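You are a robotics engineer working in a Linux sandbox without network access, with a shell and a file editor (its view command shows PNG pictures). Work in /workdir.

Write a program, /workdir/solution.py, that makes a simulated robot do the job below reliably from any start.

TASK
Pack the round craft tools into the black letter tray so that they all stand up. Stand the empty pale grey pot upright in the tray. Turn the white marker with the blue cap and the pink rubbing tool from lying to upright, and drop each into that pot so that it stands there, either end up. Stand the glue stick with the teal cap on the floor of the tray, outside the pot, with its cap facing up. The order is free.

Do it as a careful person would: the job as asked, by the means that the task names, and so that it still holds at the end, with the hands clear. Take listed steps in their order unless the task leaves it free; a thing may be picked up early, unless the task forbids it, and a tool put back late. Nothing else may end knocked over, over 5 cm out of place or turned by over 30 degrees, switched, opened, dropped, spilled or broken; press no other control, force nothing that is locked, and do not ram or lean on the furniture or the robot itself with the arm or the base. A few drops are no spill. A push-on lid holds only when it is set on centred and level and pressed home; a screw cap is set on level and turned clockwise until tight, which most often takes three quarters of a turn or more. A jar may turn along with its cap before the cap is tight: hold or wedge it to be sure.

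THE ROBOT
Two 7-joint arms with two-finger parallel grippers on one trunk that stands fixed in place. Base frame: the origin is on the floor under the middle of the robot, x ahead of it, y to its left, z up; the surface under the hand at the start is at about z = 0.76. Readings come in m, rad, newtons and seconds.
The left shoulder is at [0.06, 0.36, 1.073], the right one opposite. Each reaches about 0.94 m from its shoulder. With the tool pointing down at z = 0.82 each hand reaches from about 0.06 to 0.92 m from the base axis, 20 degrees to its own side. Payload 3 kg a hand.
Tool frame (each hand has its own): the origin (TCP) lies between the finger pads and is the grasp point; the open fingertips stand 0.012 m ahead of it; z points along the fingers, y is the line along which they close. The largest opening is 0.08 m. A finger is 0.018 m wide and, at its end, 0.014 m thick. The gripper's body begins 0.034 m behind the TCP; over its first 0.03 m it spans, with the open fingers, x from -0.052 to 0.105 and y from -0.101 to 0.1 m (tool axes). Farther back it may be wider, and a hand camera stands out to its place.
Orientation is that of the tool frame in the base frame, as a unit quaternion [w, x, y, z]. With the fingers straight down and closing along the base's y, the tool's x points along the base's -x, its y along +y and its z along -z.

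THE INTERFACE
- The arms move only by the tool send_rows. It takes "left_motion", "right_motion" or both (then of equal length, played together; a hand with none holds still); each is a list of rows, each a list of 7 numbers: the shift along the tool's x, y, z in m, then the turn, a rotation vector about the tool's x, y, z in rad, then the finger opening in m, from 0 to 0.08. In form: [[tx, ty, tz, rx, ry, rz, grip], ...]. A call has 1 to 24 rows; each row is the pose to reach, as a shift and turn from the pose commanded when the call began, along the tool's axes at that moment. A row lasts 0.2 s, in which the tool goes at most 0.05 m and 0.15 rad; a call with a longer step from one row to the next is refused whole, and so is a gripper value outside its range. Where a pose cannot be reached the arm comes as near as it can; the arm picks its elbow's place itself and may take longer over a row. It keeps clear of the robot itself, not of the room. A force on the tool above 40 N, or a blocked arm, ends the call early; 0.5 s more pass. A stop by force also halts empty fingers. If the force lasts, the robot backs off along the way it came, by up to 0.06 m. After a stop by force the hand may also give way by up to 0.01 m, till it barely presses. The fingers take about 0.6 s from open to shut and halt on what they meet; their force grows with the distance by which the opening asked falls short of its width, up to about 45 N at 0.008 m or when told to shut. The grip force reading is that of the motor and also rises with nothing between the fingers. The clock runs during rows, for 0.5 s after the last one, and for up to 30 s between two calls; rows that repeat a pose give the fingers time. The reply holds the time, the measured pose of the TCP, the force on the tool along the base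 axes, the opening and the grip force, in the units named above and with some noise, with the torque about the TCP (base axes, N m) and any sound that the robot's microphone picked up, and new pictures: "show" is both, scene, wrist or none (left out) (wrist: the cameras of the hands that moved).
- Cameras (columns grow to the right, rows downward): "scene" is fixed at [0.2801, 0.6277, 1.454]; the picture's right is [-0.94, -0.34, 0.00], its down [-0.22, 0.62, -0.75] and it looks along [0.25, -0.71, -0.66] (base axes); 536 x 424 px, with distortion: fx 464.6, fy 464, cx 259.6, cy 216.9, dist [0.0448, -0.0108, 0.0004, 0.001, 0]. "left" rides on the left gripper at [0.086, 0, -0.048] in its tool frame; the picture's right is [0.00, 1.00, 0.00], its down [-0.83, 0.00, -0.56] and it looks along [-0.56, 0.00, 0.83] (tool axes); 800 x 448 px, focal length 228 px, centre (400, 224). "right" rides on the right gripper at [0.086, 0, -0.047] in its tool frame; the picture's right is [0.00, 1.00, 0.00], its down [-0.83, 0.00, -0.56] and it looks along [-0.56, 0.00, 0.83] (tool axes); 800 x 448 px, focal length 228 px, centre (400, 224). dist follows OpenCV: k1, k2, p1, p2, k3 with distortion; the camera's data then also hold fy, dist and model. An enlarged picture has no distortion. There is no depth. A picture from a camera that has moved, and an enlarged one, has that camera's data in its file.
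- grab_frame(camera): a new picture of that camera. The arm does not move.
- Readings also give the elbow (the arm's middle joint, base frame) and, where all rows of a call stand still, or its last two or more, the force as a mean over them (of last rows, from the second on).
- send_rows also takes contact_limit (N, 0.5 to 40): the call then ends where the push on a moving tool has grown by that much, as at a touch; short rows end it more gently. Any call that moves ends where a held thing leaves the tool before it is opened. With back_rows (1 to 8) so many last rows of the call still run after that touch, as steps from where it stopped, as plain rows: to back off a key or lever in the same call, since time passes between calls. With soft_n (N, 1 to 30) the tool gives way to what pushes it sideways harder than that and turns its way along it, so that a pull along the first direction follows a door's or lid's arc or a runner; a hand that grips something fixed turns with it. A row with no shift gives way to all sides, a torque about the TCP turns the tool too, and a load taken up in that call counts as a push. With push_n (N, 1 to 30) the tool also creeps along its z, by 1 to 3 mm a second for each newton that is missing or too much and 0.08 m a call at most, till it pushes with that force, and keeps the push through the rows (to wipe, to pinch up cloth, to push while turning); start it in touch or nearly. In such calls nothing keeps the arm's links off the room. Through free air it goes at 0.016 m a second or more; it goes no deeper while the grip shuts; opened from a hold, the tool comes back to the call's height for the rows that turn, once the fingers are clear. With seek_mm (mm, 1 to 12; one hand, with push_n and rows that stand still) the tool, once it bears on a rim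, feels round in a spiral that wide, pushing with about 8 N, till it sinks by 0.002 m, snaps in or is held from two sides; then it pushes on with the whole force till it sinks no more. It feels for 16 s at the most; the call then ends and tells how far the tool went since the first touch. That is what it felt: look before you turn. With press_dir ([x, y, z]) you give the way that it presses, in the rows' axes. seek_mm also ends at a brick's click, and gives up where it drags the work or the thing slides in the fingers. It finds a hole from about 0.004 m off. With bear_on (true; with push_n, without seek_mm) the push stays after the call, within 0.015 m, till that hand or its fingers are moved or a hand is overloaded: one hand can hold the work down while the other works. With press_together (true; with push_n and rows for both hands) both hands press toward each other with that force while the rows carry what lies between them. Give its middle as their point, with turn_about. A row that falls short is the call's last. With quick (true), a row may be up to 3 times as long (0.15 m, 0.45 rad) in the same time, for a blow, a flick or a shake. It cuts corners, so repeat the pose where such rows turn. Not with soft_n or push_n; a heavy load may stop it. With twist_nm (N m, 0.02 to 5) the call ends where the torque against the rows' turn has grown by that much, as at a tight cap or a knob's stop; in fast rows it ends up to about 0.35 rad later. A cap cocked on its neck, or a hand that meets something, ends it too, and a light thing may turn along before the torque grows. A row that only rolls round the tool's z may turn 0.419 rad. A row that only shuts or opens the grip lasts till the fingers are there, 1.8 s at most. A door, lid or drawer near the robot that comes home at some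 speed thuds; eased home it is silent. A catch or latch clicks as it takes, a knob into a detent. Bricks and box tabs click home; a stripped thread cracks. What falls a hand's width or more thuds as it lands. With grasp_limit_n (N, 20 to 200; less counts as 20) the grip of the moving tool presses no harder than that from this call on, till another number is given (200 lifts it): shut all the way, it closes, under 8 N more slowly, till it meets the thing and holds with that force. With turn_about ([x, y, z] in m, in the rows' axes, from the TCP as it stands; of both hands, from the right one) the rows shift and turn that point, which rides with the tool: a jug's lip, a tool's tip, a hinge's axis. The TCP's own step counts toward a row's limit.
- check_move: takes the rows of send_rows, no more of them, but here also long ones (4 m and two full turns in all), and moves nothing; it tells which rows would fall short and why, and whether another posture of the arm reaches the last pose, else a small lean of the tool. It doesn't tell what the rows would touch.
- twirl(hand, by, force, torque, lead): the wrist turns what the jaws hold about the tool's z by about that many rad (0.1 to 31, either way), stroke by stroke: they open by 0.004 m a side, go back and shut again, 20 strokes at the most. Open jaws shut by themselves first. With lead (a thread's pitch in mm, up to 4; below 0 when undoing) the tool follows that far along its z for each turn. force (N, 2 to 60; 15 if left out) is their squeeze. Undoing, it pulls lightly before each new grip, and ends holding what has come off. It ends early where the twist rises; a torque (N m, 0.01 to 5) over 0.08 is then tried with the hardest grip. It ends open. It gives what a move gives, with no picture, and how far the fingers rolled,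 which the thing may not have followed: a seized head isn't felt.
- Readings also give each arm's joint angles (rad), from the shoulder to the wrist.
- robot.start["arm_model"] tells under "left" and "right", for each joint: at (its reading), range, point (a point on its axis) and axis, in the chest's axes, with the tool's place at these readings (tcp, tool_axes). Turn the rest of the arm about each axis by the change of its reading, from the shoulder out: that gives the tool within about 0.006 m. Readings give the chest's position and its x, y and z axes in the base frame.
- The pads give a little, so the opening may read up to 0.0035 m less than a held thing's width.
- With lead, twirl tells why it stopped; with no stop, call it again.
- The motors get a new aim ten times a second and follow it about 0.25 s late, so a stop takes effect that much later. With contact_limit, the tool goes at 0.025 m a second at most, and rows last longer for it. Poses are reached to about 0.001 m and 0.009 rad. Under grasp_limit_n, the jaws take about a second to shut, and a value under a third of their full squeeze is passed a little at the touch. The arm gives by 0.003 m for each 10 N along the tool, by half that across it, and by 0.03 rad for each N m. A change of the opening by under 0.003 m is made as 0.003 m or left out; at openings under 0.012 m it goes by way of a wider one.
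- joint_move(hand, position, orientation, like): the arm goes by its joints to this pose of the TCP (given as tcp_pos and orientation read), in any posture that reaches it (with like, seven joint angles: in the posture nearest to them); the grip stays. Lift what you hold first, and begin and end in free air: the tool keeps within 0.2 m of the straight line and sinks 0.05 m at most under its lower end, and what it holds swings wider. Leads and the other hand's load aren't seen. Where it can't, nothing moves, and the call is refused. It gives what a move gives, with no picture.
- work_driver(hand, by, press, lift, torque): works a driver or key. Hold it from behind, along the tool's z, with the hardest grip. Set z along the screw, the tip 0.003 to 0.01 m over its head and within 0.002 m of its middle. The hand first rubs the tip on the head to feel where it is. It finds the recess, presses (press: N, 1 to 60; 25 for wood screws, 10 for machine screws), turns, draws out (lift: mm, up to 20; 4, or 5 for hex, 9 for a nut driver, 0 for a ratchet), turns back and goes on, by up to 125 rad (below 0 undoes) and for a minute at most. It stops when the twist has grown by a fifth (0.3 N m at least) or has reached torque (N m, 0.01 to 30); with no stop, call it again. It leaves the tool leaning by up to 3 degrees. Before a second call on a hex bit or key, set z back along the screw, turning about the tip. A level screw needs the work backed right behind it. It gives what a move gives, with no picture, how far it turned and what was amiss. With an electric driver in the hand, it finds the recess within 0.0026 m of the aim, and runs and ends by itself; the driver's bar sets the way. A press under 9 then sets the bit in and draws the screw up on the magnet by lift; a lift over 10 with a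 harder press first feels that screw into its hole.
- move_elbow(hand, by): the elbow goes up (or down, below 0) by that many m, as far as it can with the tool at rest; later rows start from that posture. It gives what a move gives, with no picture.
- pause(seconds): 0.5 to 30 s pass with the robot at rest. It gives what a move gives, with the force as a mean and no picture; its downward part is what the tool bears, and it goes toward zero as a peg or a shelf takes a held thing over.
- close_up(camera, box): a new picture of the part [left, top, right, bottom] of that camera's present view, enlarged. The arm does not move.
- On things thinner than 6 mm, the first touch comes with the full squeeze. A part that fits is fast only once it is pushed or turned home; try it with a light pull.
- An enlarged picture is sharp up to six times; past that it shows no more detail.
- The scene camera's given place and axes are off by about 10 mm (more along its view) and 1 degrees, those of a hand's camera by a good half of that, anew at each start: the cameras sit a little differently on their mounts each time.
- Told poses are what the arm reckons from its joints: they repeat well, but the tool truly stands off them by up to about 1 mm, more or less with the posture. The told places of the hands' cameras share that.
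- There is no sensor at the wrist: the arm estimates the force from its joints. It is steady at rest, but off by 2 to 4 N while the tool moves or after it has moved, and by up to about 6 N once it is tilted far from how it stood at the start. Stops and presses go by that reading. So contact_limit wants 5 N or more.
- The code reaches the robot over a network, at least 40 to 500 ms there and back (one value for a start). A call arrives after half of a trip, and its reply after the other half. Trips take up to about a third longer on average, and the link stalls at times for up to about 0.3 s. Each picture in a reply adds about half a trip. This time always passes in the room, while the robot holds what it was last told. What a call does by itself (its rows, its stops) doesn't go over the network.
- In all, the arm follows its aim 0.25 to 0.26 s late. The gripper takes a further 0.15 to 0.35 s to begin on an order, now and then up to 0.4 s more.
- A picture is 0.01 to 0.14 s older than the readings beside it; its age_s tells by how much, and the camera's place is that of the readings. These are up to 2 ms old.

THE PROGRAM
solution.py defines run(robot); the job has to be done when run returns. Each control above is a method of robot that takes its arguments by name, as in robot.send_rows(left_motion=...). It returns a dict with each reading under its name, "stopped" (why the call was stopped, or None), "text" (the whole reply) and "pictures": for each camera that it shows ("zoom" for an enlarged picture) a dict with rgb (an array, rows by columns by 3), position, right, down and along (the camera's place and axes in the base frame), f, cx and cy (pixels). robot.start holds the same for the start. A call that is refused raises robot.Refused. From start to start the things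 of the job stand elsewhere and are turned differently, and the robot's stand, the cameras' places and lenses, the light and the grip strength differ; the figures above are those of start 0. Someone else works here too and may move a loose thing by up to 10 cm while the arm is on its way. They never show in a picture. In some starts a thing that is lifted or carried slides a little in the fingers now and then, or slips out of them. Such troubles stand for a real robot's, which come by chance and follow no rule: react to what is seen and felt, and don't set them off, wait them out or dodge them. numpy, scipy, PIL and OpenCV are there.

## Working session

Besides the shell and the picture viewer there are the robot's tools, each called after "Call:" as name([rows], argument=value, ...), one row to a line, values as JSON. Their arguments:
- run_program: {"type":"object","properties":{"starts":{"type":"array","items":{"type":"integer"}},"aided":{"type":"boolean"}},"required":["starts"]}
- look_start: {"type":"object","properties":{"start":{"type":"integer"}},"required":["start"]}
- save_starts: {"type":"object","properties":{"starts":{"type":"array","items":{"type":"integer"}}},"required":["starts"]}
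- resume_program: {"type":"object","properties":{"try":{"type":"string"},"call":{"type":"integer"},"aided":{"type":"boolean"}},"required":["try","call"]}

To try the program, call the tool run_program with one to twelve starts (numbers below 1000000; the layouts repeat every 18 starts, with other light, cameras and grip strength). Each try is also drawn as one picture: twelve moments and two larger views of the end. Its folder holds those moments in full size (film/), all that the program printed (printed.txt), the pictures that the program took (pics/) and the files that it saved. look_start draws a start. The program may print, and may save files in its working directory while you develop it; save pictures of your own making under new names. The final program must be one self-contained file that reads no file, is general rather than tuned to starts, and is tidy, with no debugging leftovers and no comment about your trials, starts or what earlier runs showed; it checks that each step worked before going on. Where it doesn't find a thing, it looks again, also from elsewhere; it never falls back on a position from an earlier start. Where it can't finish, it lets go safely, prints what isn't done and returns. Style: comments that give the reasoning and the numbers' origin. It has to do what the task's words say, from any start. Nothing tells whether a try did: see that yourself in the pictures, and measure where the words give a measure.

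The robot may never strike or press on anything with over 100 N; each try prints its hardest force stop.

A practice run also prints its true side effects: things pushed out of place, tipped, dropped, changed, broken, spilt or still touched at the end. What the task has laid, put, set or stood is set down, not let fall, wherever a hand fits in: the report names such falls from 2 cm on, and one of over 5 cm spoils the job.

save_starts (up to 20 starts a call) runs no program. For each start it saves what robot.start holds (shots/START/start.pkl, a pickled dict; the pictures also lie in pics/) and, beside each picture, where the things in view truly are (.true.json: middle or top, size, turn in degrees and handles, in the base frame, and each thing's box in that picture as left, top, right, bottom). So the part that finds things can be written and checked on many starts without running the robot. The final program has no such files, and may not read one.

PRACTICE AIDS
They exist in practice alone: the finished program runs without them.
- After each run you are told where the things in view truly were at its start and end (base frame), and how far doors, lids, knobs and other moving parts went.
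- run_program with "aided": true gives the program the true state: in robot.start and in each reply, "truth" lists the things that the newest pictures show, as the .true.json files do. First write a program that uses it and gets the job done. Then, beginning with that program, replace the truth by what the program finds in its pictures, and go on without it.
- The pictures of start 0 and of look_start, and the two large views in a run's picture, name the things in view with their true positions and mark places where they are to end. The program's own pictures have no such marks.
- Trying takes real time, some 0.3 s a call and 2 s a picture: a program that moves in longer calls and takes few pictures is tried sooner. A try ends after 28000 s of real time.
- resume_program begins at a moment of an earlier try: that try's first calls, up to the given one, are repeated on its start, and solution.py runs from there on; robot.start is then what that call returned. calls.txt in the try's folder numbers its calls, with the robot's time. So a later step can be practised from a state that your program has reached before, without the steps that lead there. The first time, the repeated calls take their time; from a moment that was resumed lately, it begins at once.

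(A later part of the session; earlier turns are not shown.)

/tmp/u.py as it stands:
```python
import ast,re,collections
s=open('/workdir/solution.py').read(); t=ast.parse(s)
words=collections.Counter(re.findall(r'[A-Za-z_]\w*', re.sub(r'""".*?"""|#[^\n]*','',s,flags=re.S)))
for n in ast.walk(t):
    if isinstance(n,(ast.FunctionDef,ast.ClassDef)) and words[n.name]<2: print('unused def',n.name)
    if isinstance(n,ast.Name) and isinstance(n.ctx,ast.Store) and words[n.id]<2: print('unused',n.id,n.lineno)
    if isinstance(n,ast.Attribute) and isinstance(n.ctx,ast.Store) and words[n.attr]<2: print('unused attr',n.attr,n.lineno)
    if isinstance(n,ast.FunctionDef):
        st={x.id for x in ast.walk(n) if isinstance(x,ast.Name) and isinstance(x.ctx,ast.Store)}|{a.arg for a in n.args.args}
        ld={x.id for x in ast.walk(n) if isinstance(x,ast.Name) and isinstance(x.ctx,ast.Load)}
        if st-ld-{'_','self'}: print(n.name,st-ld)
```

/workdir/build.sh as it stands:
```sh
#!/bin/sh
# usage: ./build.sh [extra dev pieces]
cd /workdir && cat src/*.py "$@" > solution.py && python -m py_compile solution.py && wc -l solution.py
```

```bash
cd /workdir && cat src/20_shapes.py src/30_view.py src/35_survey.py src/50_arm.py
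```

```text
# ------------------------------------------------------------------------------------ shapes

def hand_boxes(opening):
    """The hand as boxes [low corner, high corner] in the tool frame: six for the fingers, then
    the body, its wider back, the cable box, the camera and its bracket. The sizes are from the
    robot's description, with the details measured in pictures of the hand."""
    half = opening / 2
    finger = np.array([[(-0.009, half, -0.008), (0.009, half + 0.014, 0.012)],
                       [(-0.010, half + 0.007, -0.020), (0.010, half + 0.022, -0.008)],
                       [(-0.011, half + 0.011, -0.036), (0.011, half + 0.027, -0.020)]])
    rest = [[(-0.022, -0.104, -0.060), (0.022, 0.104, -0.034)],
            [(-0.031, -0.106, -0.110), (0.031, 0.106, -0.060)],
            [(-0.052, -0.022, -0.085), (-0.022, 0.022, -0.044)],
            [(0.075, -0.014, -0.085), (0.112, 0.014, -0.047)],
            [(0.022, -0.014, -0.110), (0.090, 0.014, -0.070)]]
    return np.sort(np.vstack([finger, finger * [1, -1, 1], rest]), axis=1)


def box_points(box, step):
    """A grid of points that fills a box; a step beyond its size gives just the corners."""
    lines = [np.linspace(a, b, int(np.ceil((b - a) / step)) + 1) for a, b in zip(*box)]
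    return np.stack(np.meshgrid(*lines), -1).reshape(-1, 3)


@dataclass(frozen=True)
class Kind:
    """A thing's build. Bands are (colour, from, to), measured along its axis from the foot. Shares
    tell how much each band, and then the test of a rim, paddle or wall, counts in finding it."""
    name: str
    length: float
    radius: float
    bands: tuple
    shares: tuple

    @property
    def vivid(self):
        return [band for band in self.bands if band[0] != 'white']

    @property
    def mark(self):
        """The middle of the main band: the place on a thing that pictures fix best."""
        return np.mean(self.bands[0][1:]) if self.bands else self.length / 2


# All sizes were measured in calibrated pictures and by the opening of the fingers.
POT = Kind('pot', 0.095, 0.040, (('grey', 0.0, 0.095),), (0.6, 0.4))
RUBBER = Kind('rubbing tool', 0.120, 0.005, (('pink', 0.042, 0.110),), (0.7, 0.3))
MARKER = Kind('marker', 0.135, 0.009, (('blue', 0.088, 0.135), ('blue', 0.0, 0.009), ('white', 0.009, 0.088)),
              (0.45, 0.25, 0.3))
GLUE = Kind('glue stick', 0.097, 0.012, (('teal', 0.060, 0.095), ('white', 0.0195, 0.060), ('white', 0.0, 0.016)),
            (0.6, 0.25, 0.15))
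TRAY = Kind('tray', 0.300, 0.110, (), (1.0,))  # its radius is half its width; its axis points to the open end
RODS = (RUBBER, MARKER)
POT_WALL = 0.004
TRAY_HEIGHT, TRAY_FLOOR, TRAY_LIP, TRAY_GAP = 0.065, 0.004, 0.012, 0.078  # gap: half the opening
TRAY_FLARE = 0.08  # the walls lean out by this much for each metre of height


@dataclass(eq=False)
class Thing:
    """Where a thing is: its middle, and its axis from the foot to the cap, tip or mouth."""
    kind: Kind
    middle: np.ndarray
    axis: np.ndarray
    score: float = 0.0

    def at(self, along):
        return self.middle + np.multiply.outer(along - self.kind.length / 2, self.axis)

    @property
    def tilt(self):
        return np.arccos(np.clip(self.axis[2], -1, 1))

    @property
    def lies(self):
        return abs(self.axis[2]) < 0.7

    @property
    def mark(self):
        return self.at(self.kind.mark)

    @property
    def ends(self):
        return self.at(np.array([0.0, self.kind.length]))

    def into(self, pose):
        """The same thing, told in the frame of a tool at that pose."""
        axes = tool_axes(pose)
        return Thing(self.kind, (self.middle - pose[:3]) @ axes, self.axis @ axes, self.score)

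    def out_of(self, pose):
        axes = tool_axes(pose)
        return Thing(self.kind, pose[:3] + axes @ self.middle, axes @ self.axis, self.score)

    def distance_to(self, other):
        return norm(self.ends - other.ends).max()

    def surface(self, step=0.007):
        """Points on its surface, closer together than a finger is thick."""
        side, up = across(self.axis)
        length, radius = self.kind.length, self.kind.radius
        if self.kind is TRAY:
            x, y, z = length / 2, radius, TRAY_HEIGHT
            plates = [[(-x, y, 0), (x, y, z)], [(-x, -y, 0), (x, -y, z)], [(-x, -y, 0), (-x, y, z)],
                      [(x, TRAY_GAP, 0), (x, y, z)], [(x, -y, 0), (x, -TRAY_GAP, z)],
                      [(x, -y, 0), (x, y, TRAY_LIP)]]
            points = np.vstack([box_points(plate, step) for plate in plates])
            points[:, :2] *= 1 - (0.0015 + TRAY_FLARE * (z - points[:, 2:])) / [x, y]  # mid-wall
            return self.middle + points @ [self.axis, side, up]
        ring = heading(full_turn(int(2 * np.pi * radius / step) + 4))[:, :2] @ [side, up] * radius
        if self.kind is POT:
            ring = np.vstack([ring, ring * (1 - POT_WALL / radius)])
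        return (self.at(np.linspace(0, length, int(length / step) + 2))[:, None] + ring).reshape(-1, 3)


def pierces(rod, pot):
    """Whether a rod would overlap the pot's wall, or stand within it."""
    spine = rod.at(np.linspace(0, rod.kind.length, 15)) - pot.middle
    along = spine @ pot.axis
    off_axis = norm(spine - np.outer(along, pot.axis))
    return bool(((np.abs(along) < POT.length / 2) & (off_axis < POT.radius + 0.003)).any())


def depth_in_tray(tray, points):
    """How far points are inside the tray's walls, seen from above; below zero is outside."""
    offset = points - tray.middle
    return np.minimum(TRAY.length / 2 - np.abs(offset @ tray.axis),
                      TRAY.radius - np.abs(offset @ across(tray.axis)[0]))


# ---------------------------------------------------------------------------------- pictures

def ramp(value, zero, one):
    return np.clip((value - zero) / (one - zero), 0, 1)


def sample(image, pixels):
    """An image's values at pixels (rows, columns, 2); zero outside it."""
    return cv2.remap(image, pixels.astype(np.float32), None, cv2.INTER_LINEAR)


def table_grid(xs, ys, step, height=TABLE):
    x, y = np.meshgrid(np.arange(*xs, step), np.arange(*ys, step), indexing='ij')
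    return np.stack([x, y, np.full_like(x, height)], -1)


class Camera:
    """What is learnt about a hand camera: how it sits on its mount, and the table's colour in it."""

    def __init__(self):
        self.mount = np.zeros(6)  # shift and turn, in the camera's own axes
        self.table_colour = np.full(3, 128.0)


class View:
    """One picture of a hand camera, with its geometry and its colour classes."""

    def __init__(self, picture, camera, pose, width):
        self.rgb, self.camera, self.pose, self.width = picture['rgb'], camera, pose, width
        self.told_place = np.array(picture['position'])
        self.told_axes = np.column_stack([picture['right'], picture['down'], picture['along']])
        self.focal = picture['f']
        self.centre = np.array([picture['cx'], picture['cy']]) - 0.5  # as an index of the array

    @property
    def place(self):
        return self.told_place + self.told_axes @ self.camera.mount[:3]

    @property
    def axes(self):
        return self.told_axes @ cv2.Rodrigues(self.camera.mount[3:])[0]

    def project(self, points):
        local = (points - self.place) @ self.axes
        return self.centre + self.focal * local[..., :2] / np.maximum(local[..., 2:], 1e-3)

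    def ground(self, pixels, height):
        """Where the rays through pixels reach a height."""
        slopes = (pixels - self.centre) / self.focal
        rays = np.concatenate([slopes, np.ones_like(slopes[..., :1])], -1) @ self.axes.T
        return self.place + rays * ((height - self.place[2]) / np.minimum(rays[..., 2], -1e-3))[..., None]

    @cached_property
    def free(self):
        """One where the hand itself is not in the way. The margin of 3 mm covers the few
        millimetres by which the fingers differ from their boxes."""
        mask = np.ones(self.rgb.shape[:2], np.float32)
        for box in hand_boxes(self.width)[:7] + np.array([[-0.003], [0.003]]):
            corners = self.pose[:3] + box_points(box, 1.0) @ tool_axes(self.pose).T
            cv2.fillConvexPoly(mask, cv2.convexHull(self.project(corners).astype(np.int32)), 0)
        return mask

    @cached_property
    def tones(self):
        """Lightness, greenness and blueness as logarithms of the ratio to the table's colour, in
        which a camera's gain and colour cast cancel. The 0.12 quiets the grain in dark parts."""
        smooth = cv2.GaussianBlur(self.rgb.astype(np.float32), (0, 0), 0.7)
        red, green, blue = np.log(smooth / self.camera.table_colour + 0.12).transpose(2, 0, 1) - np.log(1.12)
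        return np.dstack([(red + green + blue) / 3, green - (red + blue) / 2, blue - red]).astype(np.float32)

    @cached_property
    def colours(self):
        """How surely each pixel has each colour. The ramps lie about halfway between the table's
        tones (zero) and those measured on the things, as (greenness, blueness): pot (0.04, -0.07),
        marker cap (-0.08, 0.65), glue cap (0.3, 0.55), rubbing tool (-0.8, -0.33)."""
        light, green, blue = self.tones.transpose(2, 0, 1)
        return {
            'grey': (ramp(green, 0.012, 0.026) * ramp(green, 0.11, 0.08) * ramp(blue, 0.01, -0.02)
                     * ramp(blue, -0.18, -0.13) * ramp(light, -1.3, -1.0)),
            'white': ramp(light, -0.3, 0.1) * ramp(blue, -0.01, -0.04) * ramp(np.hypot(green, blue), 0.2, 0.14),
            'blue': ramp(blue, 0.2, 0.4) * ramp(green, 0.1, 0.03) * ramp(green, -0.3, -0.2),
            'teal': ramp(green, 0.08, 0.18) * ramp(blue, 0.12, 0.3),
            'pink': ramp(green, -0.2, -0.5) * ramp(blue, -0.7, -0.55) * ramp(blue, 0.1, 0.0)}


# ------------------------------------------------------------------ calibration and the table

FLAT_THINGS = TABLE + 0.005  # the usual height of the papers, ruler and sign that give landmarks


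def landmarks(views, slack):
    """Pixel pairs that show the same spot in two views. Each picture is first drawn as if seen
    from straight above, so that patches can be matched by a shift of `slack` cells at most."""
    cell, half = 0.0012, 10  # about one pixel on the table, and half a patch in cells
    grid = table_grid((0.5, 1.15), (-0.6, 0.6), cell, FLAT_THINGS)
    details, usable = [], []
    for view in views:
        pixels = view.project(grid)
        grey = np.log(sample(view.rgb.mean(2, dtype=np.float32), pixels) + 20)
        details.append(cv2.GaussianBlur(grey, (0, 0), 1.2) - cv2.GaussianBlur(grey, (0, 0), 5))
        good = (sample(cv2.erode(view.free, np.ones((9, 9))), pixels) > 0.99) & (norm(grid - view.place) < 0.55)
        good, rim = cv2.erode(good.astype(np.uint8), np.ones((2 * half + 1,) * 2)), half + slack
        usable.append(np.pad(good[rim:-rim, rim:-rim], rim))
    pairs = []
    for i, j in combinations(range(len(views)), 2):
        corners = cv2.goodFeaturesToTrack(details[i], 200, 0.006, 8, mask=usable[i] & usable[j], blockSize=9)
        found = []
        for col, row in [] if corners is None else corners.reshape(-1, 2).astype(int):
            patch, window = (details[k][row - r:row + r + 1, col - r:col + r + 1] for k, r in ((i, half), (j, rim)))
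            match = cv2.matchTemplate(window, patch, cv2.TM_CCOEFF_NORMED)
            peak = np.array(np.unravel_index(match.argmax(), match.shape))
            if match.max() < 0.9 or np.abs(peak - slack).max() == slack:
                continue
            top = match[peak[0] - 1:peak[0] + 2, peak[1] - 1:peak[1] + 2]
            twist = (top[0, 0] + top[2, 2] - top[0, 2] - top[2, 0]) / 4
            bend = np.array([[np.diff(top[:, 1], 2)[0], twist], [twist, np.diff(top[1], 2)[0]]])
            if np.linalg.eigvalsh(bend)[1] < -0.02:  # a sharp peak, not a ridge along some edge
                shift = peak - slack - np.linalg.solve(bend, np.array(np.gradient(top))[:, 1, 1])
                found.append([grid[row, col], grid[row, col] + cell * np.r_[shift, 0]])
        if found:
            pairs.append([(views[k], views[k].project(np.array(found)[:, n])) for n, k in enumerate((i, j))])
    return pairs


def calibrate(camera, views):
    """Learn a camera's table colour and mount; tells whether there were landmarks enough. With the
    right mount, the two rays to a landmark meet (to 0.5 mm) near the table (to 0.03 m)."""
    middle = table_grid((0.42, 0.66), (-0.1, 0.5), 0.01)  # mostly bare, so the median is the table
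    camera.table_colour = np.median(np.vstack([
        sample(view.rgb.astype(np.float32), view.project(middle))[sample(view.free, view.project(middle)) > 0.99]
        for view in views]), axis=0)

    def misfit(mount, pairs, tolerance):
        camera.mount = mount
        errors = []
        for (one, at_one), (other, at_other) in pairs:
            gap, above = (one.ground(at_one, z) - other.ground(at_other, z) for z in (FLAT_THINGS, FLAT_THINGS + 0.03))
            parallax = above - gap
            errors += [np.cross(unit(parallax), gap)[:, 2] / 0.0005,
                       dot(unit(parallax), gap) / np.hypot(0.0005, norm(parallax))]
        errors = np.concatenate(errors) / tolerance
        # False matches count only by their logarithm; the mount is told to about 6 mm and 0.7 degrees.
        return np.r_[np.sign(errors) * np.sqrt(np.log1p(errors ** 2)), mount[:3] / 0.006, mount[3:] / 0.012]

    for slack, tolerances in [(20, (8, 2)), (5, (1,))]:
        pairs = landmarks(views, slack)
        if sum(len(pair[0][1]) for pair in pairs) < 50:
            return False
        for tolerance in tolerances:
            camera.mount = least_squares(misfit, camera.mount, args=(pairs, tolerance), x_scale=0.005).x
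    return True


class TableMap:
    """The table from above: how far each cell is from its edge, and from anything that lies on it."""
    CELL = 0.005
    GRID = table_grid((0.1, 1.1), (-0.9, 0.9), CELL)

    def __init__(self, views, things):
        seen, plain = 0, 0
        for view in views:
            pixels = view.project(self.GRID)
            light, green, blue = sample(cv2.blur(view.tones, (3, 3)), pixels).transpose(2, 0, 1)
            sees = (sample(view.free, pixels) > 0.99) & (norm(self.GRID - view.place) < 0.7)
            sees &= self.distance_to(~in_sight(view, self.GRID, things)) > 0.01
            seen = seen + sees
            plain = plain + (sees & (np.abs(light) < 0.5) & (np.abs(green) < 0.02) & (np.abs(blue) < 0.035))
        # The opening drops specks under 0.035 m; the rest spans the table.
        bare = cv2.morphologyEx((plain > 0.5 * seen).astype(np.uint8), cv2.MORPH_OPEN, np.ones((7, 7)))
        top = cv2.fillConvexPoly(np.zeros_like(bare), cv2.convexHull(cv2.findNonZero(bare)), 1)
        self.to_edge = self.distance_to(top == 0)
        # The job's own things, with their shadows, are kept track of one by one and are no clutter.
        own = self.distance_to(self.heights(np.vstack([thing.surface() for thing in things])) > TABLE) < 0.04
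        for thing in things:
            own |= thing.kind is TRAY and depth_in_tray(thing, self.GRID) > 0
        self.to_clutter = self.distance_to((self.to_edge > 0.025) & (bare == 0) & ~own)

    def distance_to(self, cells):
        return np.minimum(cv2.distanceTransform((~cells).astype(np.uint8), cv2.DIST_L2, 5) * self.CELL, 1.0)

    def cells(self, points):
        index = np.round((points[..., :2] - self.GRID[0, 0, :2]) / self.CELL).astype(int)
        return tuple(np.moveaxis(np.clip(index, 0, np.array(self.GRID.shape[:2]) - 1), -1, 0))

    def heights(self, points):
        heights = np.full(self.GRID.shape[:2], TABLE)
        np.maximum.at(heights, self.cells(points), points[:, 2])
        return heights


# ------------------------------------------------------------------------------------- an arm

FREE_HEIGHT = TABLE + 0.24  # joint moves may sag by 0.05 m and still clear the marker in the pot
BALL_RADII = np.array([0.06, 0.055, 0.055, 0.05, 0.05, 0.08, 0.08])  # wrist, flange and forearm


class Arm:
    """One arm: its latest readings, its kinematics and its moves."""

    def __init__(self, robot, name):
        self.robot, self.name, self.camera = robot, name, Camera()
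        model = robot.start['arm_model'][name]
        chest, frame = np.array(robot.start['chest position']), np.array(robot.start['chest axes'])
        self.home_joints, self.limits = np.array(model['at']), np.array(model['range']).T
        self.pivots, self.spindles = chest + model['point'] @ frame, unit(model['axis'] @ frame)
        self.home_place, self.home_axes = chest + model['tcp'] @ frame, (model['tool_axes'] @ frame).T
        self.shoulder, self.side = self.pivots[0], np.sign(self.pivots[0, 1])
        self.pose, self.opening = np.zeros(6), 0.08
        self.read(robot.start)

    def read(self, reply):
        """Take in a reply. The yaw is counted on past half a turn, as the wrist does."""
        angles = tool_angles(Rotation.from_quat(np.roll(reply[self.name + '_orientation'], -1)).as_matrix())
        angles[0] = self.pose[3] + wrap(angles[0] - self.pose[3])
        self.pose = np.r_[reply[self.name + '_tcp_pos'], angles]
        self.width = reply[self.name + '_width']
        return reply.get('stopped')

    def forward(self, joints):
        """The tool's place and axes, and each joint's pivot and spindle, for many postures."""
        turn, shift = np.tile(np.eye(3), (len(joints), 1, 1)), np.zeros((len(joints), 3))
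        pivots, spindles = [], []
        for change, pivot, spindle in zip((joints - self.home_joints).T, self.pivots, self.spindles):
            pivots.append(turn @ pivot + shift)
            spindles.append(turn @ spindle)
            turn = turn @ Rotation.from_rotvec(np.outer(change, spindle)).as_matrix()
            shift = pivots[-1] - turn @ pivot
        return turn @ self.home_place + shift, turn @ self.home_axes, np.stack(pivots, 1), np.stack(spindles, 1)

    def solve(self, poses):
        """Elbow-up postures for many poses, by damped least squares from the posture at the start.
        Gives the joints, the strain (0 with 0.5 rad to spare in every joint, 1 at a limit, 2 or more
        where the arm can't go) and the middles of balls that cover the wrist and forearm."""
        places, axes = poses[:, :3], tool_axes(poses)
        swing = bearing(places - self.shoulder) - bearing(self.home_place - self.shoulder)
        joints = np.tile(self.home_joints, (len(poses), 1))
        joints[:, 0] += swing * self.spindles[0, 2]
        joints[:, 6] += (poses[:, 3] - tool_angles(self.home_axes)[0] - swing) * self.spindles[6, 2]
        low, high = self.limits[0] + 0.05, self.limits[1] - 0.05
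        low[3], low[5] = 0.5, 0.2  # elbow and wrist stay bent, away from their singularities
        for _ in range(40):
            joints = np.clip(joints, low, high)
            place, turn, pivots, spindles = self.forward(joints)
            # A lever of 0.3 m makes turns comparable with shifts.
            miss = np.c_[places - place, 0.3 * Rotation.from_matrix(axes @ turn.transpose(0, 2, 1)).as_rotvec()]
            rates = np.concatenate([np.cross(spindles, place[:, None] - pivots), 0.3 * spindles], 2)
            step = rates @ np.linalg.solve(rates.transpose(0, 2, 1) @ rates + 1e-3 * np.eye(6), miss[..., None])
            joints = joints + step[..., 0] / np.maximum(1, np.abs(step).max(1) / 0.2)
        wrist, hinge, fingers = pivots[:, 5], spindles[:, 5], turn[:, :, 2]
        forearm = unit(pivots[:, 3] - wrist)
        balls = np.stack([wrist, wrist + 0.07 * hinge, wrist - 0.07 * hinge, place - 0.15 * fingers,
                          place - 0.22 * fingers, wrist + 0.1 * forearm, wrist + 0.2 * forearm], 1)
        spare = np.minimum(joints - low, high - joints).min(1)
        # The robot keeps these balls 0.13 m from the axis of its other arm's base.
        to_other = (norm((balls - self.shoulder * [1, -1, 1]) * LEVEL) - BALL_RADII).min(1)
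        return joints, ramp(spare, 0.5, 0.0) ** 2 + norm(miss) / 0.001 + 4 * ramp(to_other, 0.2, 0.115) ** 2, balls

    def send(self, rows, **limits):
        return self.read(self.robot.send_rows(**{self.name + '_motion': rows}, **limits))

    def move(self, *way, step=0.04, **limits):
        """Go through poses, by `step` and 0.13 rad a row at most. Gives why it stopped, or None."""
        while way:
            path = []
            for start, end in zip([self.pose, *way], way):
                count = max(norm((end - start)[:3]) / step, turn_between(start, end) / 0.13)
                path += list(np.linspace(start, end, int(count) + 2)[1:])
            part, way = np.array(path[:24]), path[24:]
            axes = tool_axes(self.pose)
            turns = Rotation.from_matrix(axes.T @ tool_axes(part)).as_rotvec()
            rows = np.c_[(part[:, :3] - self.pose[:3]) @ axes, turns, np.full(len(part), self.opening)]
            stopped = self.send(rows.tolist(), **limits)
            if stopped:
                return stopped
            if norm((self.pose - part[-1])[:3]) > 0.008 or turn_between(self.pose, part[-1]) > 0.05:
                return 'fell short'
        return None

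    def rise(self, by, step=0.02):
        return self.move(shifted(self.pose, by * UP), step=step)

    def stroke(self, shift, pressing):
        """Draw the fingertips slowly along the table. Pressing, they first get a second to bear down
        with 6 N, which is safely more than the force reading's error."""
        if not pressing:
            return self.move(shifted(self.pose, shift), step=0.004, contact_limit=8)
        shares = np.r_[np.zeros(6), np.linspace(0, 1, 12)]
        return self.send([[*share * shift @ tool_axes(self.pose), 0, 0, 0, self.opening] for share in shares],
                         push_n=6, press_dir=(-UP @ tool_axes(self.pose)).tolist())

    def grip(self, opening):
        self.opening = float(opening)
        return self.send([[0, 0, 0, 0, 0, 0, self.opening]])

    def swing(self, goal):
        """Take the empty hand to a pose by way of free air. Going by the joints renews the planned
        posture, from which the elbow drifts over many rows."""
        if self.pose[2] < FREE_HEIGHT - 0.005:
            self.rise(FREE_HEIGHT - self.pose[2], step=0.04)
        high = shifted(goal, UP * max(0.0, FREE_HEIGHT - goal[2]))
        try:
            reply = self.robot.joint_move(
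                hand=self.name, position=high[:3].tolist(), like=self.solve(high[None])[0][0].tolist(),
                orientation=np.roll(Rotation.from_matrix(tool_axes(high)).as_quat(), 1).tolist())
            self.pose = high
            stopped = self.read(reply)
        except self.robot.Refused:
            stopped = self.move(high)
        return stopped or (self.move(goal) if goal[2] < FREE_HEIGHT else None)

    def park(self):
        """Wait high up at the arm's own side, out of the other arm's way."""
        rest = np.array([0.42, 0.7 * self.side, 1.1, 0.0, 0.3, 0.0])
        if norm((self.pose - rest)[:3]) > 0.02:
            self.swing(rest)

    def look(self):
        picture = self.robot.grab_frame(camera=self.name)['pictures'][self.name]
        return View(picture, self.camera, self.pose, self.width)
```

```bash
cd /workdir && cat src/40_fit.py; cat dev/trace.py; cat dev/brief.py
```

```text
# ---------------------------------------------------------------------------- finding things
# A guess at a thing's pose is scored by probes on both sides of the outline that it would have
# in each picture. Every test gives (agreement, weight) for each probe, and works on many guesses
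# at once. A probe that is hidden or outside the picture has no weight.

def in_sight(view, points, blockers):
    """Whether points can be seen past the walls of other things."""
    seen = np.ones(points.shape[:-1], bool)
    ray = view.place - points
    for thing in blockers:
        if thing.kind is TRAY:
            share = np.clip((TABLE + TRAY_HEIGHT - points[..., 2]) / np.maximum(ray[..., 2], 1e-3), 0, 1)
            at_top = points + share[..., None] * ray
            seen &= (depth_in_tray(thing, points) > 0) == (depth_in_tray(thing, at_top) > 0)
        else:
            frame = np.column_stack([*across(thing.axis), thing.axis])
            start, way = (points - thing.middle) @ frame, ray @ frame
            a, b = dot(way * LEVEL, way) + 1e-9, dot(way * LEVEL, start)
            square = b * b - a * (dot(start * LEVEL, start) - thing.kind.radius ** 2)
            for sign in (-1, 1):
                share = (sign * np.sqrt(np.abs(square)) - b) / a
                beyond = np.abs(start[..., 2] + share * way[..., 2]) > thing.kind.length / 2
                seen &= (square < 0) | (share < 0) | beyond
    return seen


def silhouette(view, foot, axis, start, end, radius):
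    """Points round the outline that a piece of a cylinder shows to the camera."""
    level = dot(view.place - foot, axis)[:, None]
    radial = view.place - foot - level * axis
    graze = np.arccos(np.minimum(1, radius / norm(radial)))[:, None]
    # An end whose face is seen shows its far arc in the outline, any other its near arc.
    arcs = [graze + np.linspace(0, 2, 9) * (np.pi * face - graze) for face in (level > end, level < start)]
    flank = np.linspace(start, end, 7)[1:-1]
    angle = np.hstack([arcs[0], -graze + 0 * flank, arcs[1][:, ::-1], graze + 0 * flank])[..., None]
    along = np.where(graze > 0, np.r_[[end] * 9, flank[::-1], [start] * 9, flank], np.clip(level, start, end))
    toward, axis = unit(radial)[:, None], axis[:, None]
    return foot[:, None] + along[..., None] * axis + radius * (
        np.cos(angle) * toward + np.sin(angle) * np.cross(axis, toward))


def band_test(view, foot, axis, radius, band, blockers):
    """A band's outline is an edge, with its colour inside and not outside. Near probes make the
    fit sharp, far ones lead a poor guess to it. Pale colours fade where they mirror the table,
    so for them the bare edge counts more."""
    colour, start, end = band
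    line = silhouette(view, foot, axis, start, end, radius)
    pixels = view.project(line)
    middles, steps = (pixels[:, 1:] + pixels[:, :-1]) / 2, np.diff(pixels, axis=1)
    outward = unit(steps)[..., ::-1] * [-1, 1]
    thick = (view.focal * min(radius, 0.015) / norm(line.mean(1) - view.place))[:, None, None]

    def drop(image, reach):
        return sample(image, middles - reach * outward) - sample(image, middles + reach * outward)

    coloured = np.mean([drop(view.colours[colour], 1.2 + share * thick) for share in (0, 0.25, 0.7)], 0)
    edge = np.tanh(np.abs(drop(view.tones, 1.2 + 0.03 * thick)).sum(-1) / 0.2)
    share = 0.5 if colour in ('grey', 'white') else 0.2
    weight = norm(steps) / (norm(steps).sum(1, keepdims=True) + 1e-9) * sample(view.free, middles)
    return share * edge + (1 - share) * coloured, weight * in_sight(view, (line[:, 1:] + line[:, :-1]) / 2, blockers)


def paddle_test(view, foot, axis, blockers):
    """Below the rubbing tool's round handle the pink goes on in a flat paddle. Pairs of probes along
    the axis fix where it ends, there and at the top. They are 4 mm wide, as it may be seen edge on."""
    breadth = 0.002 * unit(np.cross(axis, view.place - foot))[:, None]
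    pink, weight = [], 1 / 4
    for along in [(0.0035, 0.009, 0.025, 0.1075), (-0.0005, -0.004, -0.008, 0.1125)]:
        probes = foot[:, None] + np.array(along)[:, None] * axis[:, None]
        pink.append(np.max([sample(view.colours['pink'], view.project(probes + k * breadth)) for k in (-1, 0, 1)], 0))
        weight = weight * sample(view.free, view.project(probes)) * in_sight(view, probes, blockers)
    return pink[0] - pink[1], weight


def rim_test(view, foot, axis, blockers):
    """The pot's rim is lighter than the inside next to it, and has an outer edge. Seen from
    behind, the closed end has no such ring."""
    ring = np.einsum('pk,knd->npd', heading(np.linspace(0, 2 * np.pi, 37))[:, :2], np.array(across(axis)))
    level = dot(view.place - foot, axis)[:, None]
    face = (foot + (level > 0) * POT.length * axis)[:, None]
    inner, rim, outer = (view.project(face + ring * (POT.radius - share * POT_WALL)) for share in (1, 0.5, 0))
    outward = unit(outer - inner)
    within, on, beyond = (sample(view.tones, p)[..., 0] for p in (inner - 1.5 * outward, rim, outer + 1.5 * outward))
    ridge = np.tanh((on - within) / 0.3)
    agreement = 0.65 * np.where(level > 0, ridge, 0.6 - np.abs(ridge)) + 0.35 * np.tanh(np.abs(on - beyond) / 0.3)
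    weight = sample(view.free, rim) * in_sight(view, face + ring * POT.radius, blockers) / ring.shape[1]
    return agreement, weight * ramp(np.abs(dot(unit(view.place - face), axis[:, None])), 0.1, 0.3)


def wall_test(view, middle, axis):
    """The tray's walls are black, and darker than what shows above and below them; its floor is
    too glossy to have a colour. Where a wall is the outline, the outer probes go straight out,
    which also works for a wall that is seen edge on."""
    side = across(axis)[0]
    tests = []
    for out, along, reach, span, height in [(side, axis, TRAY.radius, 0.135, TRAY_HEIGHT),
                                            (-side, axis, TRAY.radius, 0.135, TRAY_HEIGHT),
                                            (-axis, side, TRAY.length / 2, 0.095, TRAY_HEIGHT),
                                            (axis, side, TRAY.length / 2, 0.06, TRAY_LIP)]:
        base = middle + (reach - TRAY_FLARE * TRAY_HEIGHT) * out
        base, out = base[:, None] + np.linspace(-span, span, 10)[:, None] * along[:, None], out[:, None]
        slant = UP + TRAY_FLARE * out
        edge = height * (dot(view.place - base, out) < 0)[..., None]
        inward = slant * np.sign(height / 2 - edge)
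        outline, other = base + slant * edge, base + slant * (height - edge)
        pairs = [(outline + inward * min(step, height / 2) - 0.001 * out, outline + step * out)
                 for step in (0.002, 0.007, 0.03)] + [(other - 0.006 * inward, other + 0.004 * inward - 0.004 * out)]
        for pair in pairs:
            on, off = (view.project(points) for points in pair)
            light_on, light_off = (sample(view.tones, pixels)[..., 0] for pixels in (on, off))
            tests.append((0.7 * np.tanh((light_off - light_on) / 0.5) + 0.6 * ramp(light_on, -0.3, -0.8) - 0.3,
                          sample(view.free, on) * sample(view.free, off) / 160))
    return [np.hstack(part) for part in zip(*tests)]


def evidence(kind, middle, axis, views, blockers):
    """The summed agreement and weight of all probes; one full sight of a thing weighs one."""
    middle, axis = np.atleast_2d(middle, axis)
    foot = middle - axis * kind.length / 2
    total, weights = 0.0, 0.0
    for view in views:
        tests = [band_test(view, foot, axis, kind.radius, band, blockers) for band in kind.bands]
        if kind is TRAY:
            tests.append(wall_test(view, middle, axis))
        elif kind in (POT, RUBBER):
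            tests.append((rim_test if kind is POT else paddle_test)(view, foot, axis, blockers))
        # Beyond 0.5 m a rod is but a few pixels thick, and the picture counts for less.
        near = ramp(norm(middle - view.place), 0.75, 0.45)
        for (agreement, weight), share in zip(tests, kind.shares):
            total = total + share * near * (agreement * weight).sum(1)
            weights = weights + share * near * weight.sum(1)
    return total, weights


def score(kind, middle, axis, views, blockers):
    """The mean agreement, with half a picture of none added, so that hiding gains a guess nothing."""
    total, weight = evidence(kind, middle, axis, views, blockers)
    return total / (weight + 0.5)


ANY_WAY = np.eye(3), np.eye(3)  # the directions to shift along, and those to turn about
ON_A_LEVEL = np.eye(3)[:2], UP[None]


def refine(kind, middle, axis, rate, freedom, spread=0.005, rounds=8):
    """Improve guesses by random steps of shrinking size; `rate` scores them. Each guess climbs by
    itself and the worse ones drop out by and by, so an early favourite can't smother the right one."""
    middle, axis = np.atleast_2d(middle, axis)
    shifts, turns = freedom
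    lever = kind.mark - kind.length / 2
    value = rate(middle, axis)
    for count, size in zip(np.geomspace(40, 1, rounds).round().astype(int), np.geomspace(spread, 0.0007, rounds)):
        best = np.argsort(-value)[:count]
        middle, axis, value = middle[best], axis[best], value[best]
        parent = np.repeat(np.arange(len(best)), max(10, 160 // len(best)))
        step = size * RANDOM.uniform(0.1, 1, (2, len(parent), 1))
        shift = step[0] * RANDOM.normal(size=(len(parent), len(shifts))) @ shifts
        turn = step[1] * RANDOM.normal(size=(len(parent), len(turns))) @ turns * 3 / kind.length
        new_axis = unit(axis[parent] + np.cross(turn, axis[parent]))
        new_middle = middle[parent] + shift + lever * (axis[parent] - new_axis)
        new_value = rate(new_middle, new_axis).reshape(len(best), -1)
        child = new_value.argmax(1) + np.arange(len(best)) * new_value.shape[1]
        better = new_value.max(1) > value
        middle[better], axis[better] = new_middle[child[better]], new_axis[child[better]]
        value = np.maximum(value, new_value.max(1))
    return Thing(kind, middle[0], axis[0], value[0])


def underside(kind, middle, axis):
    """The height of a thing's lowest point over the table."""
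    return (middle[..., 2] - TABLE - np.abs(axis[..., 2]) * kind.length / 2 - norm(axis * LEVEL) * kind.radius)


def spill(kind, middle, axis, views):
    """The share of a line 8 mm outside a cap's outline that still has the cap's colour. It gives away
    larger things of that colour: the teal glue gun with its white label, and the blue tape."""
    colour, start, end = kind.bands[0]
    foot, coloured, weight = middle - axis * kind.length / 2, 0.0, 0.5
    for view in views:
        pixels = view.project(silhouette(view, foot, axis, start - 0.008, end + 0.008, kind.radius + 0.008))
        seen = sample(view.free, pixels)
        coloured, weight = coloured + (seen * sample(view.colours[colour], pixels)).mean(1), weight + seen.mean(1)
    return coloured / weight


def in_work_area(points):
    """The part of the table that the arms reach, short of the bottles along the wall."""
    return (points[..., 0] > 0.2) & (points[..., 0] < 0.98) & (np.abs(points[..., 1]) < 0.8)


def colour_spots(kind, view, height):
    """Points at a height behind the patches of a thing's main colour that are of a likely size."""
    colour, start, end = kind.bands[0]
    mask = cv2.morphologyEx((view.colours[colour] > 0.5).astype(np.uint8), cv2.MORPH_OPEN, np.ones((3, 3)))
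    _, _, stats, centres = cv2.connectedComponentsWithStats(mask)
    points = view.ground(centres[1:], height)
    pixel = (points - view.place) @ view.axes[:, 2] / view.focal
    size = stats[1:, cv2.CC_STAT_AREA] * pixel ** 2 / (2 * kind.radius * (end - start))
    return points[(size > 0.08) & (size < 3.0) & in_work_area(points)]


def first_guesses(kind, views, blockers):
    """Poses to start from: the tray anywhere, another thing in any direction about its colour."""
    if kind is TRAY:
        return RANDOM.uniform([0.25, -0.7, TABLE], [0.75, 0.7, TABLE], (4000, 3)), heading(full_turn(4000))
    spots = np.vstack([colour_spots(kind, view, TABLE + height) for view in views
                       for height in np.arange(0.01, 0.14, 0.012)])
    if not len(spots):
        return spots, spots
    # A spot at the right height has the colour in the other pictures too.
    pixels = [view.project(spots[None]) for view in views]
    seen = np.array([sample(v.free, p)[0] * in_sight(v, spots, blockers) for v, p in zip(views, pixels)])
    votes = np.array([sample(v.colours[kind.bands[0][0]], p)[0] for v, p in zip(views, pixels)])
    chance = ((seen * votes).sum(0) / (seen.sum(0) + 0.5)) ** 3 + 1e-3
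    spots = spots[RANDOM.choice(len(spots), 1800, p=chance / chance.sum())]
    attitude = RANDOM.choice([LEVEL, LEVEL, UP, UP + 0.2, UP + LEVEL], len(spots))  # mostly lying or standing
    axis = unit(RANDOM.normal(size=spots.shape) * attitude)
    lever = RANDOM.choice([np.mean(band[1:]) for band in kind.vivid], (len(spots), 1)) - kind.length / 2
    return spots - lever * axis, axis


def search(kind, views, blockers=(), expected=None):
    """Find a thing, standing, lying or leaning, in pictures from several sides."""
    def rate(middle, axis):
        # Nothing sinks into the table, little lies higher than the sign's frame, and in the tray,
        # where a pale thing looks larger and so nearer, it is likely to rest on the floor.
        low = 0.0 if kind is TRAY else underside(kind, middle, axis)
        in_tray = sum(depth_in_tray(thing, middle) > 0 for thing in blockers if thing.kind is TRAY)
        doubt = ramp(low, -0.001, -0.04) + 0.2 * ramp(low, 0.015, 0.06) + 0.08 * in_tray * ramp(low, TRAY_FLOOR, 0.01)
        if kind in (MARKER, GLUE):
            doubt += 3 * spill(kind, middle, axis, views)
        return score(kind, middle, axis, views, blockers) - doubt

    guesses = first_guesses(kind, views, blockers)
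    if not len(guesses[0]):
        return None
    freedom = ON_A_LEVEL if kind is TRAY else ANY_WAY
    found = refine(kind, *guesses, rate, freedom, spread=0.04 if kind is TRAY else 0.012, rounds=16)
    # End for end a thing fits almost as well, so each way round gets a second climb.
    ways = [(found.middle, found.axis), (found.middle, -found.axis), (2 * found.mark - found.middle, -found.axis)]
    ways += [(expected.middle, expected.axis)] if expected else []
    found = max((refine(kind, *way, rate, freedom, spread=kind.length / 20) for way in ways), key=lambda t: t.score)
    if kind in (POT, GLUE) and found.tilt < 0.4:  # if it fits nearly as well standing straight, it does
        middle = found.mark - UP * (kind.mark - kind.length / 2)
        straight = refine(kind, middle, UP, rate, (np.eye(3), UP[None]))
        return straight if straight.score > found.score - 0.04 else found
    return found


def search_pot(kind, views, pot):
    """The best fit of a rod in the pot, where the other rod may hide most of it or hold it off the floor."""
    def rate(middle, axis):
        upward = axis * np.sign(axis[:, 2:])
        at_rim = middle + upward * (pot.ends[1] - middle)[:, 2:] / np.maximum(upward[:, 2:], 0.1)
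        out = norm((np.array([middle - upward * kind.length / 2, at_rim]) - pot.middle) * LEVEL).max(0) + kind.radius
        low = underside(kind, middle, axis)
        doubt = ramp(out, POT.radius - POT_WALL, 0.08) + ramp(low, 0.001, -0.045) + 0.08 * ramp(low, 0.011, 0.02)
        return score(kind, middle, axis, views, [pot]) - doubt

    foot, rim = (pot.at(along) + RANDOM.uniform(-0.03, 0.03, (600, 3)) * LEVEL for along in (POT_WALL, POT.length))
    upward, ends = unit(rim - foot), RANDOM.choice([-1, 1], (600, 1))
    # Its flanks fit fairly well at any height, so each height gets a climb of its own.
    return max((refine(kind, foot + upward * (kind.length / 2 + rise), upward * ends, rate, ANY_WAY)
                for rise in (0.0, 0.015, 0.03, 0.045)), key=lambda thing: thing.score)


def sightings(thing, views):
    """In how many pictures some band of a thing shows its colour."""
    lines = [(colour, thing.at(np.linspace(start, end, 7))) for colour, start, end in thing.kind.vivid]
    return sum(any(sample(view.colours[colour] * view.free, view.project(line[None])).sum() > 1
                   for colour, line in lines) for view in views)


def track(thing, views, blockers=(), spread=0.006):
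    """A known thing's place in new pictures. Its height is kept, so one picture is enough."""
    return refine(thing.kind, thing.middle, thing.axis, lambda m, a: score(thing.kind, m, a, views, blockers),
                  ON_A_LEVEL, spread, rounds=12)


def measure_in_hand(held, view, blockers=()):
    """How a held thing, given in the tool frame, sits now. Between flat pads it can only turn about
    the closing line and slide along itself. It may also sit a trifle high, aside or askew, which
    matters to nothing but the fit. The camera sees the turn edge on and can be 5 degrees out. So a
    turn has to be more than that and to fit clearly better, above all on the thin rubbing tool."""
    axes, closing = tool_axes(view.pose), np.array([0.0, 1.0, 0.0])
    square = np.cross(held.axis, closing)

    def seat(changes):
        turn, slide, high, aside, askew = changes.T[..., None]
        rotation = Rotation.from_rotvec(turn * closing) * Rotation.from_rotvec(askew * square)
        middle = held.middle + slide * held.axis + high * square + aside * closing
        return rotation.apply(middle), rotation.apply(held.axis)

    def fit(most_turn):
        spread = np.array([0.1 * most_turn, 0.003, 0.003, 0.0015, 0.02])
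        changes = RANDOM.triangular(-1, 0, 1, (2500, 5)) * [most_turn, 0.03, 0.0, 0.0, 0.04]
        for size in np.geomspace(1, 0.1, 7):
            middle, axis = seat(changes)
            value = (score(held.kind, view.pose[:3] + middle @ axes.T, axis @ axes.T, [view], blockers)
                     - np.abs(changes) @ [0.05, 2, 6, 2, 0.2])  # of equal fits, the least change
            best = changes[np.argsort(-value)[:10]]
            changes = np.vstack([best, best.repeat(25, axis=0) + RANDOM.normal(size=(250, 5)) * size * spread])
        return best[0], value.max()

    (slid, slid_value), (turned, value) = fit(0.0), fit(1.0)
    has_turned = abs(turned[0]) > 0.09 and value > slid_value + (0.035 if held.kind is RUBBER else 0.015)
    return Thing(held.kind, *seat((turned if has_turned else slid) * [1, 1, 0, 0, 0]), value)


# ---- development tracing
import pickle as _pk, time as _tm, traceback as _tb
_LOG, _OUT, _S = [], [], dict(truth={}, tag='', clock=0, job=None)
_N = {'pot':'brush pot','rubbing tool':'burnisher','marker':'marker pen','glue stick':'glue stick','tray':'letter tray'}
np.set_printoptions(suppress=True, linewidth=200, precision=3)
def _say(*a): _OUT.append(f"{_S['clock']:6.1f} " + ' '.join(str(x) for x in a))
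def _desc(t):
    if t is None: return 'None'
    tr = _S['truth'].get(_N[t.kind.name]); s = f'{t.kind.name[:3]} {t.middle} tilt {np.degrees(t.tilt):.0f} yaw {np.degrees(bearing(t.axis)):.0f} sc {t.score:.2f}'
    if tr: s += f" ERR {((t.middle - tr['centre']) * 1000).round().astype(int)[:2 if t.kind is TRAY else 3]} tilt {tr['tilt']} z {tr['foot_top_z']}"
    return s
def _wrap(owner, name, after=None, tag=False):
    f = owner[name] if isinstance(owner, dict) else getattr(owner, name)
    def g(*a, **k):
        old = _S['tag']
        if tag: _S['tag'] = name
        t = _tm.process_time(); r = f(*a, **k); _S['dt'] = round(_tm.process_time() - t, 1); _S['tag'] = old
        if after: after(r, *a, **k)
        return r
    if isinstance(owner, dict): owner[name] = g
    else: setattr(owner, name, g)
def _look(self):
    o = self.robot.grab_frame(camera=self.name); p = o['pictures'][self.name]
    for t in o.get('truth') or []: _S['truth'][t['name']] = t
    q = dict(p); q['rgb'] = cv2.imencode('.png', p['rgb'])[1]
    _LOG.append(('pic', self.name, _S['tag'], q, o.get('truth'), self.pose.copy(), self.width))
    return View(p, self.camera, self.pose, self.width)
Arm.look = _look
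_n = lambda: len(_LOG) - 1
def _rd(r, self, reply): _S['clock'] = reply['clock']; _S['reply'] = reply
_wrap(Arm, 'read', _rd)
_wrap(Arm, 'move', lambda r, a, *w, **k: r and _say('  STOP', r[:70], 'short by', (a.pose - w[-1]), k, _S['reply'][a.name + '_wrist_force'], _S['reply'][a.name + '_joint angles'] if 'short' in r else ''))
_wrap(Arm, 'grip', lambda r, a, w: w == 0 and _say('  grip', a.width, r))
_wrap(Arm, 'swing', lambda r, a, g: r and _say('  swing stop', r, g))
_wrap(globals(), 'calibrate', lambda r, c, v: _say('cal', r, c.mount * 1000))
_wrap(globals(), 'search', lambda r, k, v, *a: _say(f'  #{_n()} search', _desc(r), 'seen', r and k is not TRAY and sightings(r, v)))
_wrap(globals(), 'search_pot', lambda r, k, v, *a: _say(f'  #{_n()} potsearch', _desc(r), 'seen', sightings(r, v)))
_wrap(globals(), 'track', lambda r, t, *a, **k: t.kind is TRAY and r.distance_to(t) > 0.012 and r.score > .27 and _say(f'  #{_n()} TRAY', _desc(r)))
_rc = Job.recheck
def _recheck(t, v, b, s):
    r = _rc(t, v, b, s); a, w = evidence(t.kind, t.middle, t.axis, [v], b)
    _say(f'  #{_n()} track', _desc(r) if r else 'GONE', 'was %.2f/%.2f' % (a[0], w[0])); return r
Job.recheck = staticmethod(_recheck)
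_wrap(globals(), 'measure_in_hand', lambda r, h, v, *a: _say(f'  #{_n()} inhand d', ((r.middle - h.middle) * 1000).round(), round(norm(r.axis - h.axis), 2), _desc(r.out_of(v.pose))))
_wrap(Planner, 'choose', lambda r, p, *a, **k: _say('CHOOSE' if k.get('final') else 'ASIDE', p.kind.name, _S['dt'], 's', r and (r[0].name, r[1].pose, float(r[1].opening), round(float(r[1].cost), 2))))
_wrap(Planner, 'carry_path', lambda r, p, arm, held, goal: _say('  carry', len(r), 'top', r[:, 2].max().round(3), 'goal', goal))
_wrap(Job, 'sweep', tag=True); _wrap(Job, 'approach', tag=True); _wrap(Job, 'pick', lambda r, *a: r is None and _say('  PICK FAILED'))
_wrap(Planner, 'nudge', lambda r, p, *a: _say('NUDGE', p.kind.name, r and (r[0].name, *r[1:])))
_wrap(Job, 'inspect', lambda r, j, *a: _say('  done:', [k.name[:3] for k in ORDER if j.is_done(k)]), True)
_wrap(Job, 'deliver', lambda r, j, a, f: (not r or not f) and _say('  DELIVER', 'final' if f else 'aside', r), True)
_wrap(Job, 'lower', lambda r, j, a, g, **k: _say('  lower', r, round((a.pose - g)[2] * 1000, 1)))
_wrap(Job, 'find', lambda r, j, k: _say('FIND', k.name, k in j.things))
_wrap(Job, '__init__', lambda r, j, *a: _S.update(job=j))
_run = run
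class _R:
    def __init__(s, r): s._r = r
    def __getattr__(s, n): return getattr(s._r, n)
    def joint_move(s, **k):
        try: return s._r.joint_move(**k)
        except s._r.Refused as e: _say('  REFUSED', k['hand'], np.array(k['position']), str(e)[:110]); raise
def run(robot):
    try: _run(_R(robot))
    except Exception: print(_tb.format_exc()[-900:]); _say(_tb.format_exc())
    finally:
        j = _S['job']; print('tries', list(j.tries.values()), 'cpu', round(_tm.process_time()), 'lean', [round(np.degrees(np.arccos(abs(j.things[k].axis[2])))) for k in RODS if k in j.things])
        _LOG.append(('cams', {a.name: (a.camera.mount, a.camera.table_colour) for a in j.arms}, {k: v for k, v in robot.start.items() if k != 'pictures'}))
        _pk.dump(_LOG, open('log.pkl', 'wb')); open('out.txt', 'w').write('\n'.join(_OUT) + '\n')
"""print the notable lines of out.txt"""
import sys,re
for d in sys.argv[1:]:
    print('==',d); last=None
    for l in open(d+'/out.txt'):
        l=re.sub(r' +',' ',l.rstrip()).replace('[ ','[').replace(' ]',']').replace('array',''); l=re.sub(r'(?<![0-9])0\.','.',l)
        m=re.search(r'sc ([-\d.]+) ERR \[([^\]]*)\]',l)
        if m:
            e=max(abs(int(x)) for x in m.group(2).split()); sc=float(m.group(1))
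            if e<(8 if ' rub ' in l else 5) and sc>(0.42 if 'search' in l else 0.29) and not re.search(r'inhand d \[[^\]]*\] \.(0[1-9]|[1-9])',l): continue
        elif (m:=re.search(r'sc ([-\d.]+)',l)):
            if float(m.group(1))>(0.42 if 'search' in l else 0.29) and not re.search(r'inhand d \[[^\]]*\] \.(0[1-9]|[1-9])',l): continue
        if re.search(r'cal True| carry |target \[\. \. \.\] \[\.[4-9]|lower True -?[0-3]?\.| grip .0(0[4-69]|1[0,5-9]|2[234])',l): continue
        if 'STOP' in l and 'force on the tool' in l and re.search(r"'step': .0015",l): continue
        if 'swing stop' in l and last and 'STOP' in last: continue
        if 'fell short' in l and last and 'fell short' in last: continue
        if re.search(r'(CHOOSE|ASIDE).*None|grip .0 None|DELIVER aside False|track tra.*sc .[0-2]',l): continue
        if 'left the tool' in l: l=l.split('STOP')[0]+'SLIP'
        if 'DELIVER' in l and last and ('SLIP' in last or 'DELIVER' in last) and 'False' in l: continue
        if 'done:' in l: print('   ',l.split('done:')[1].replace("'",''),end='\n') if False else None; continue
        l=re.sub(r' [\d.]+ s ',' ',l) if 'CHOOSE' in l else l
        last=l; print(l[:170])
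```

```bash
cd /workdir && ./build.sh && awk 'length>120' solution.py; python /tmp/u.py; df -h /workdir | tail -1; du -sh runs
```

```text
1695 solution.py
unused def run
/dev/vda        252G  7.2G   74G   9% /
5.4G	runs
```

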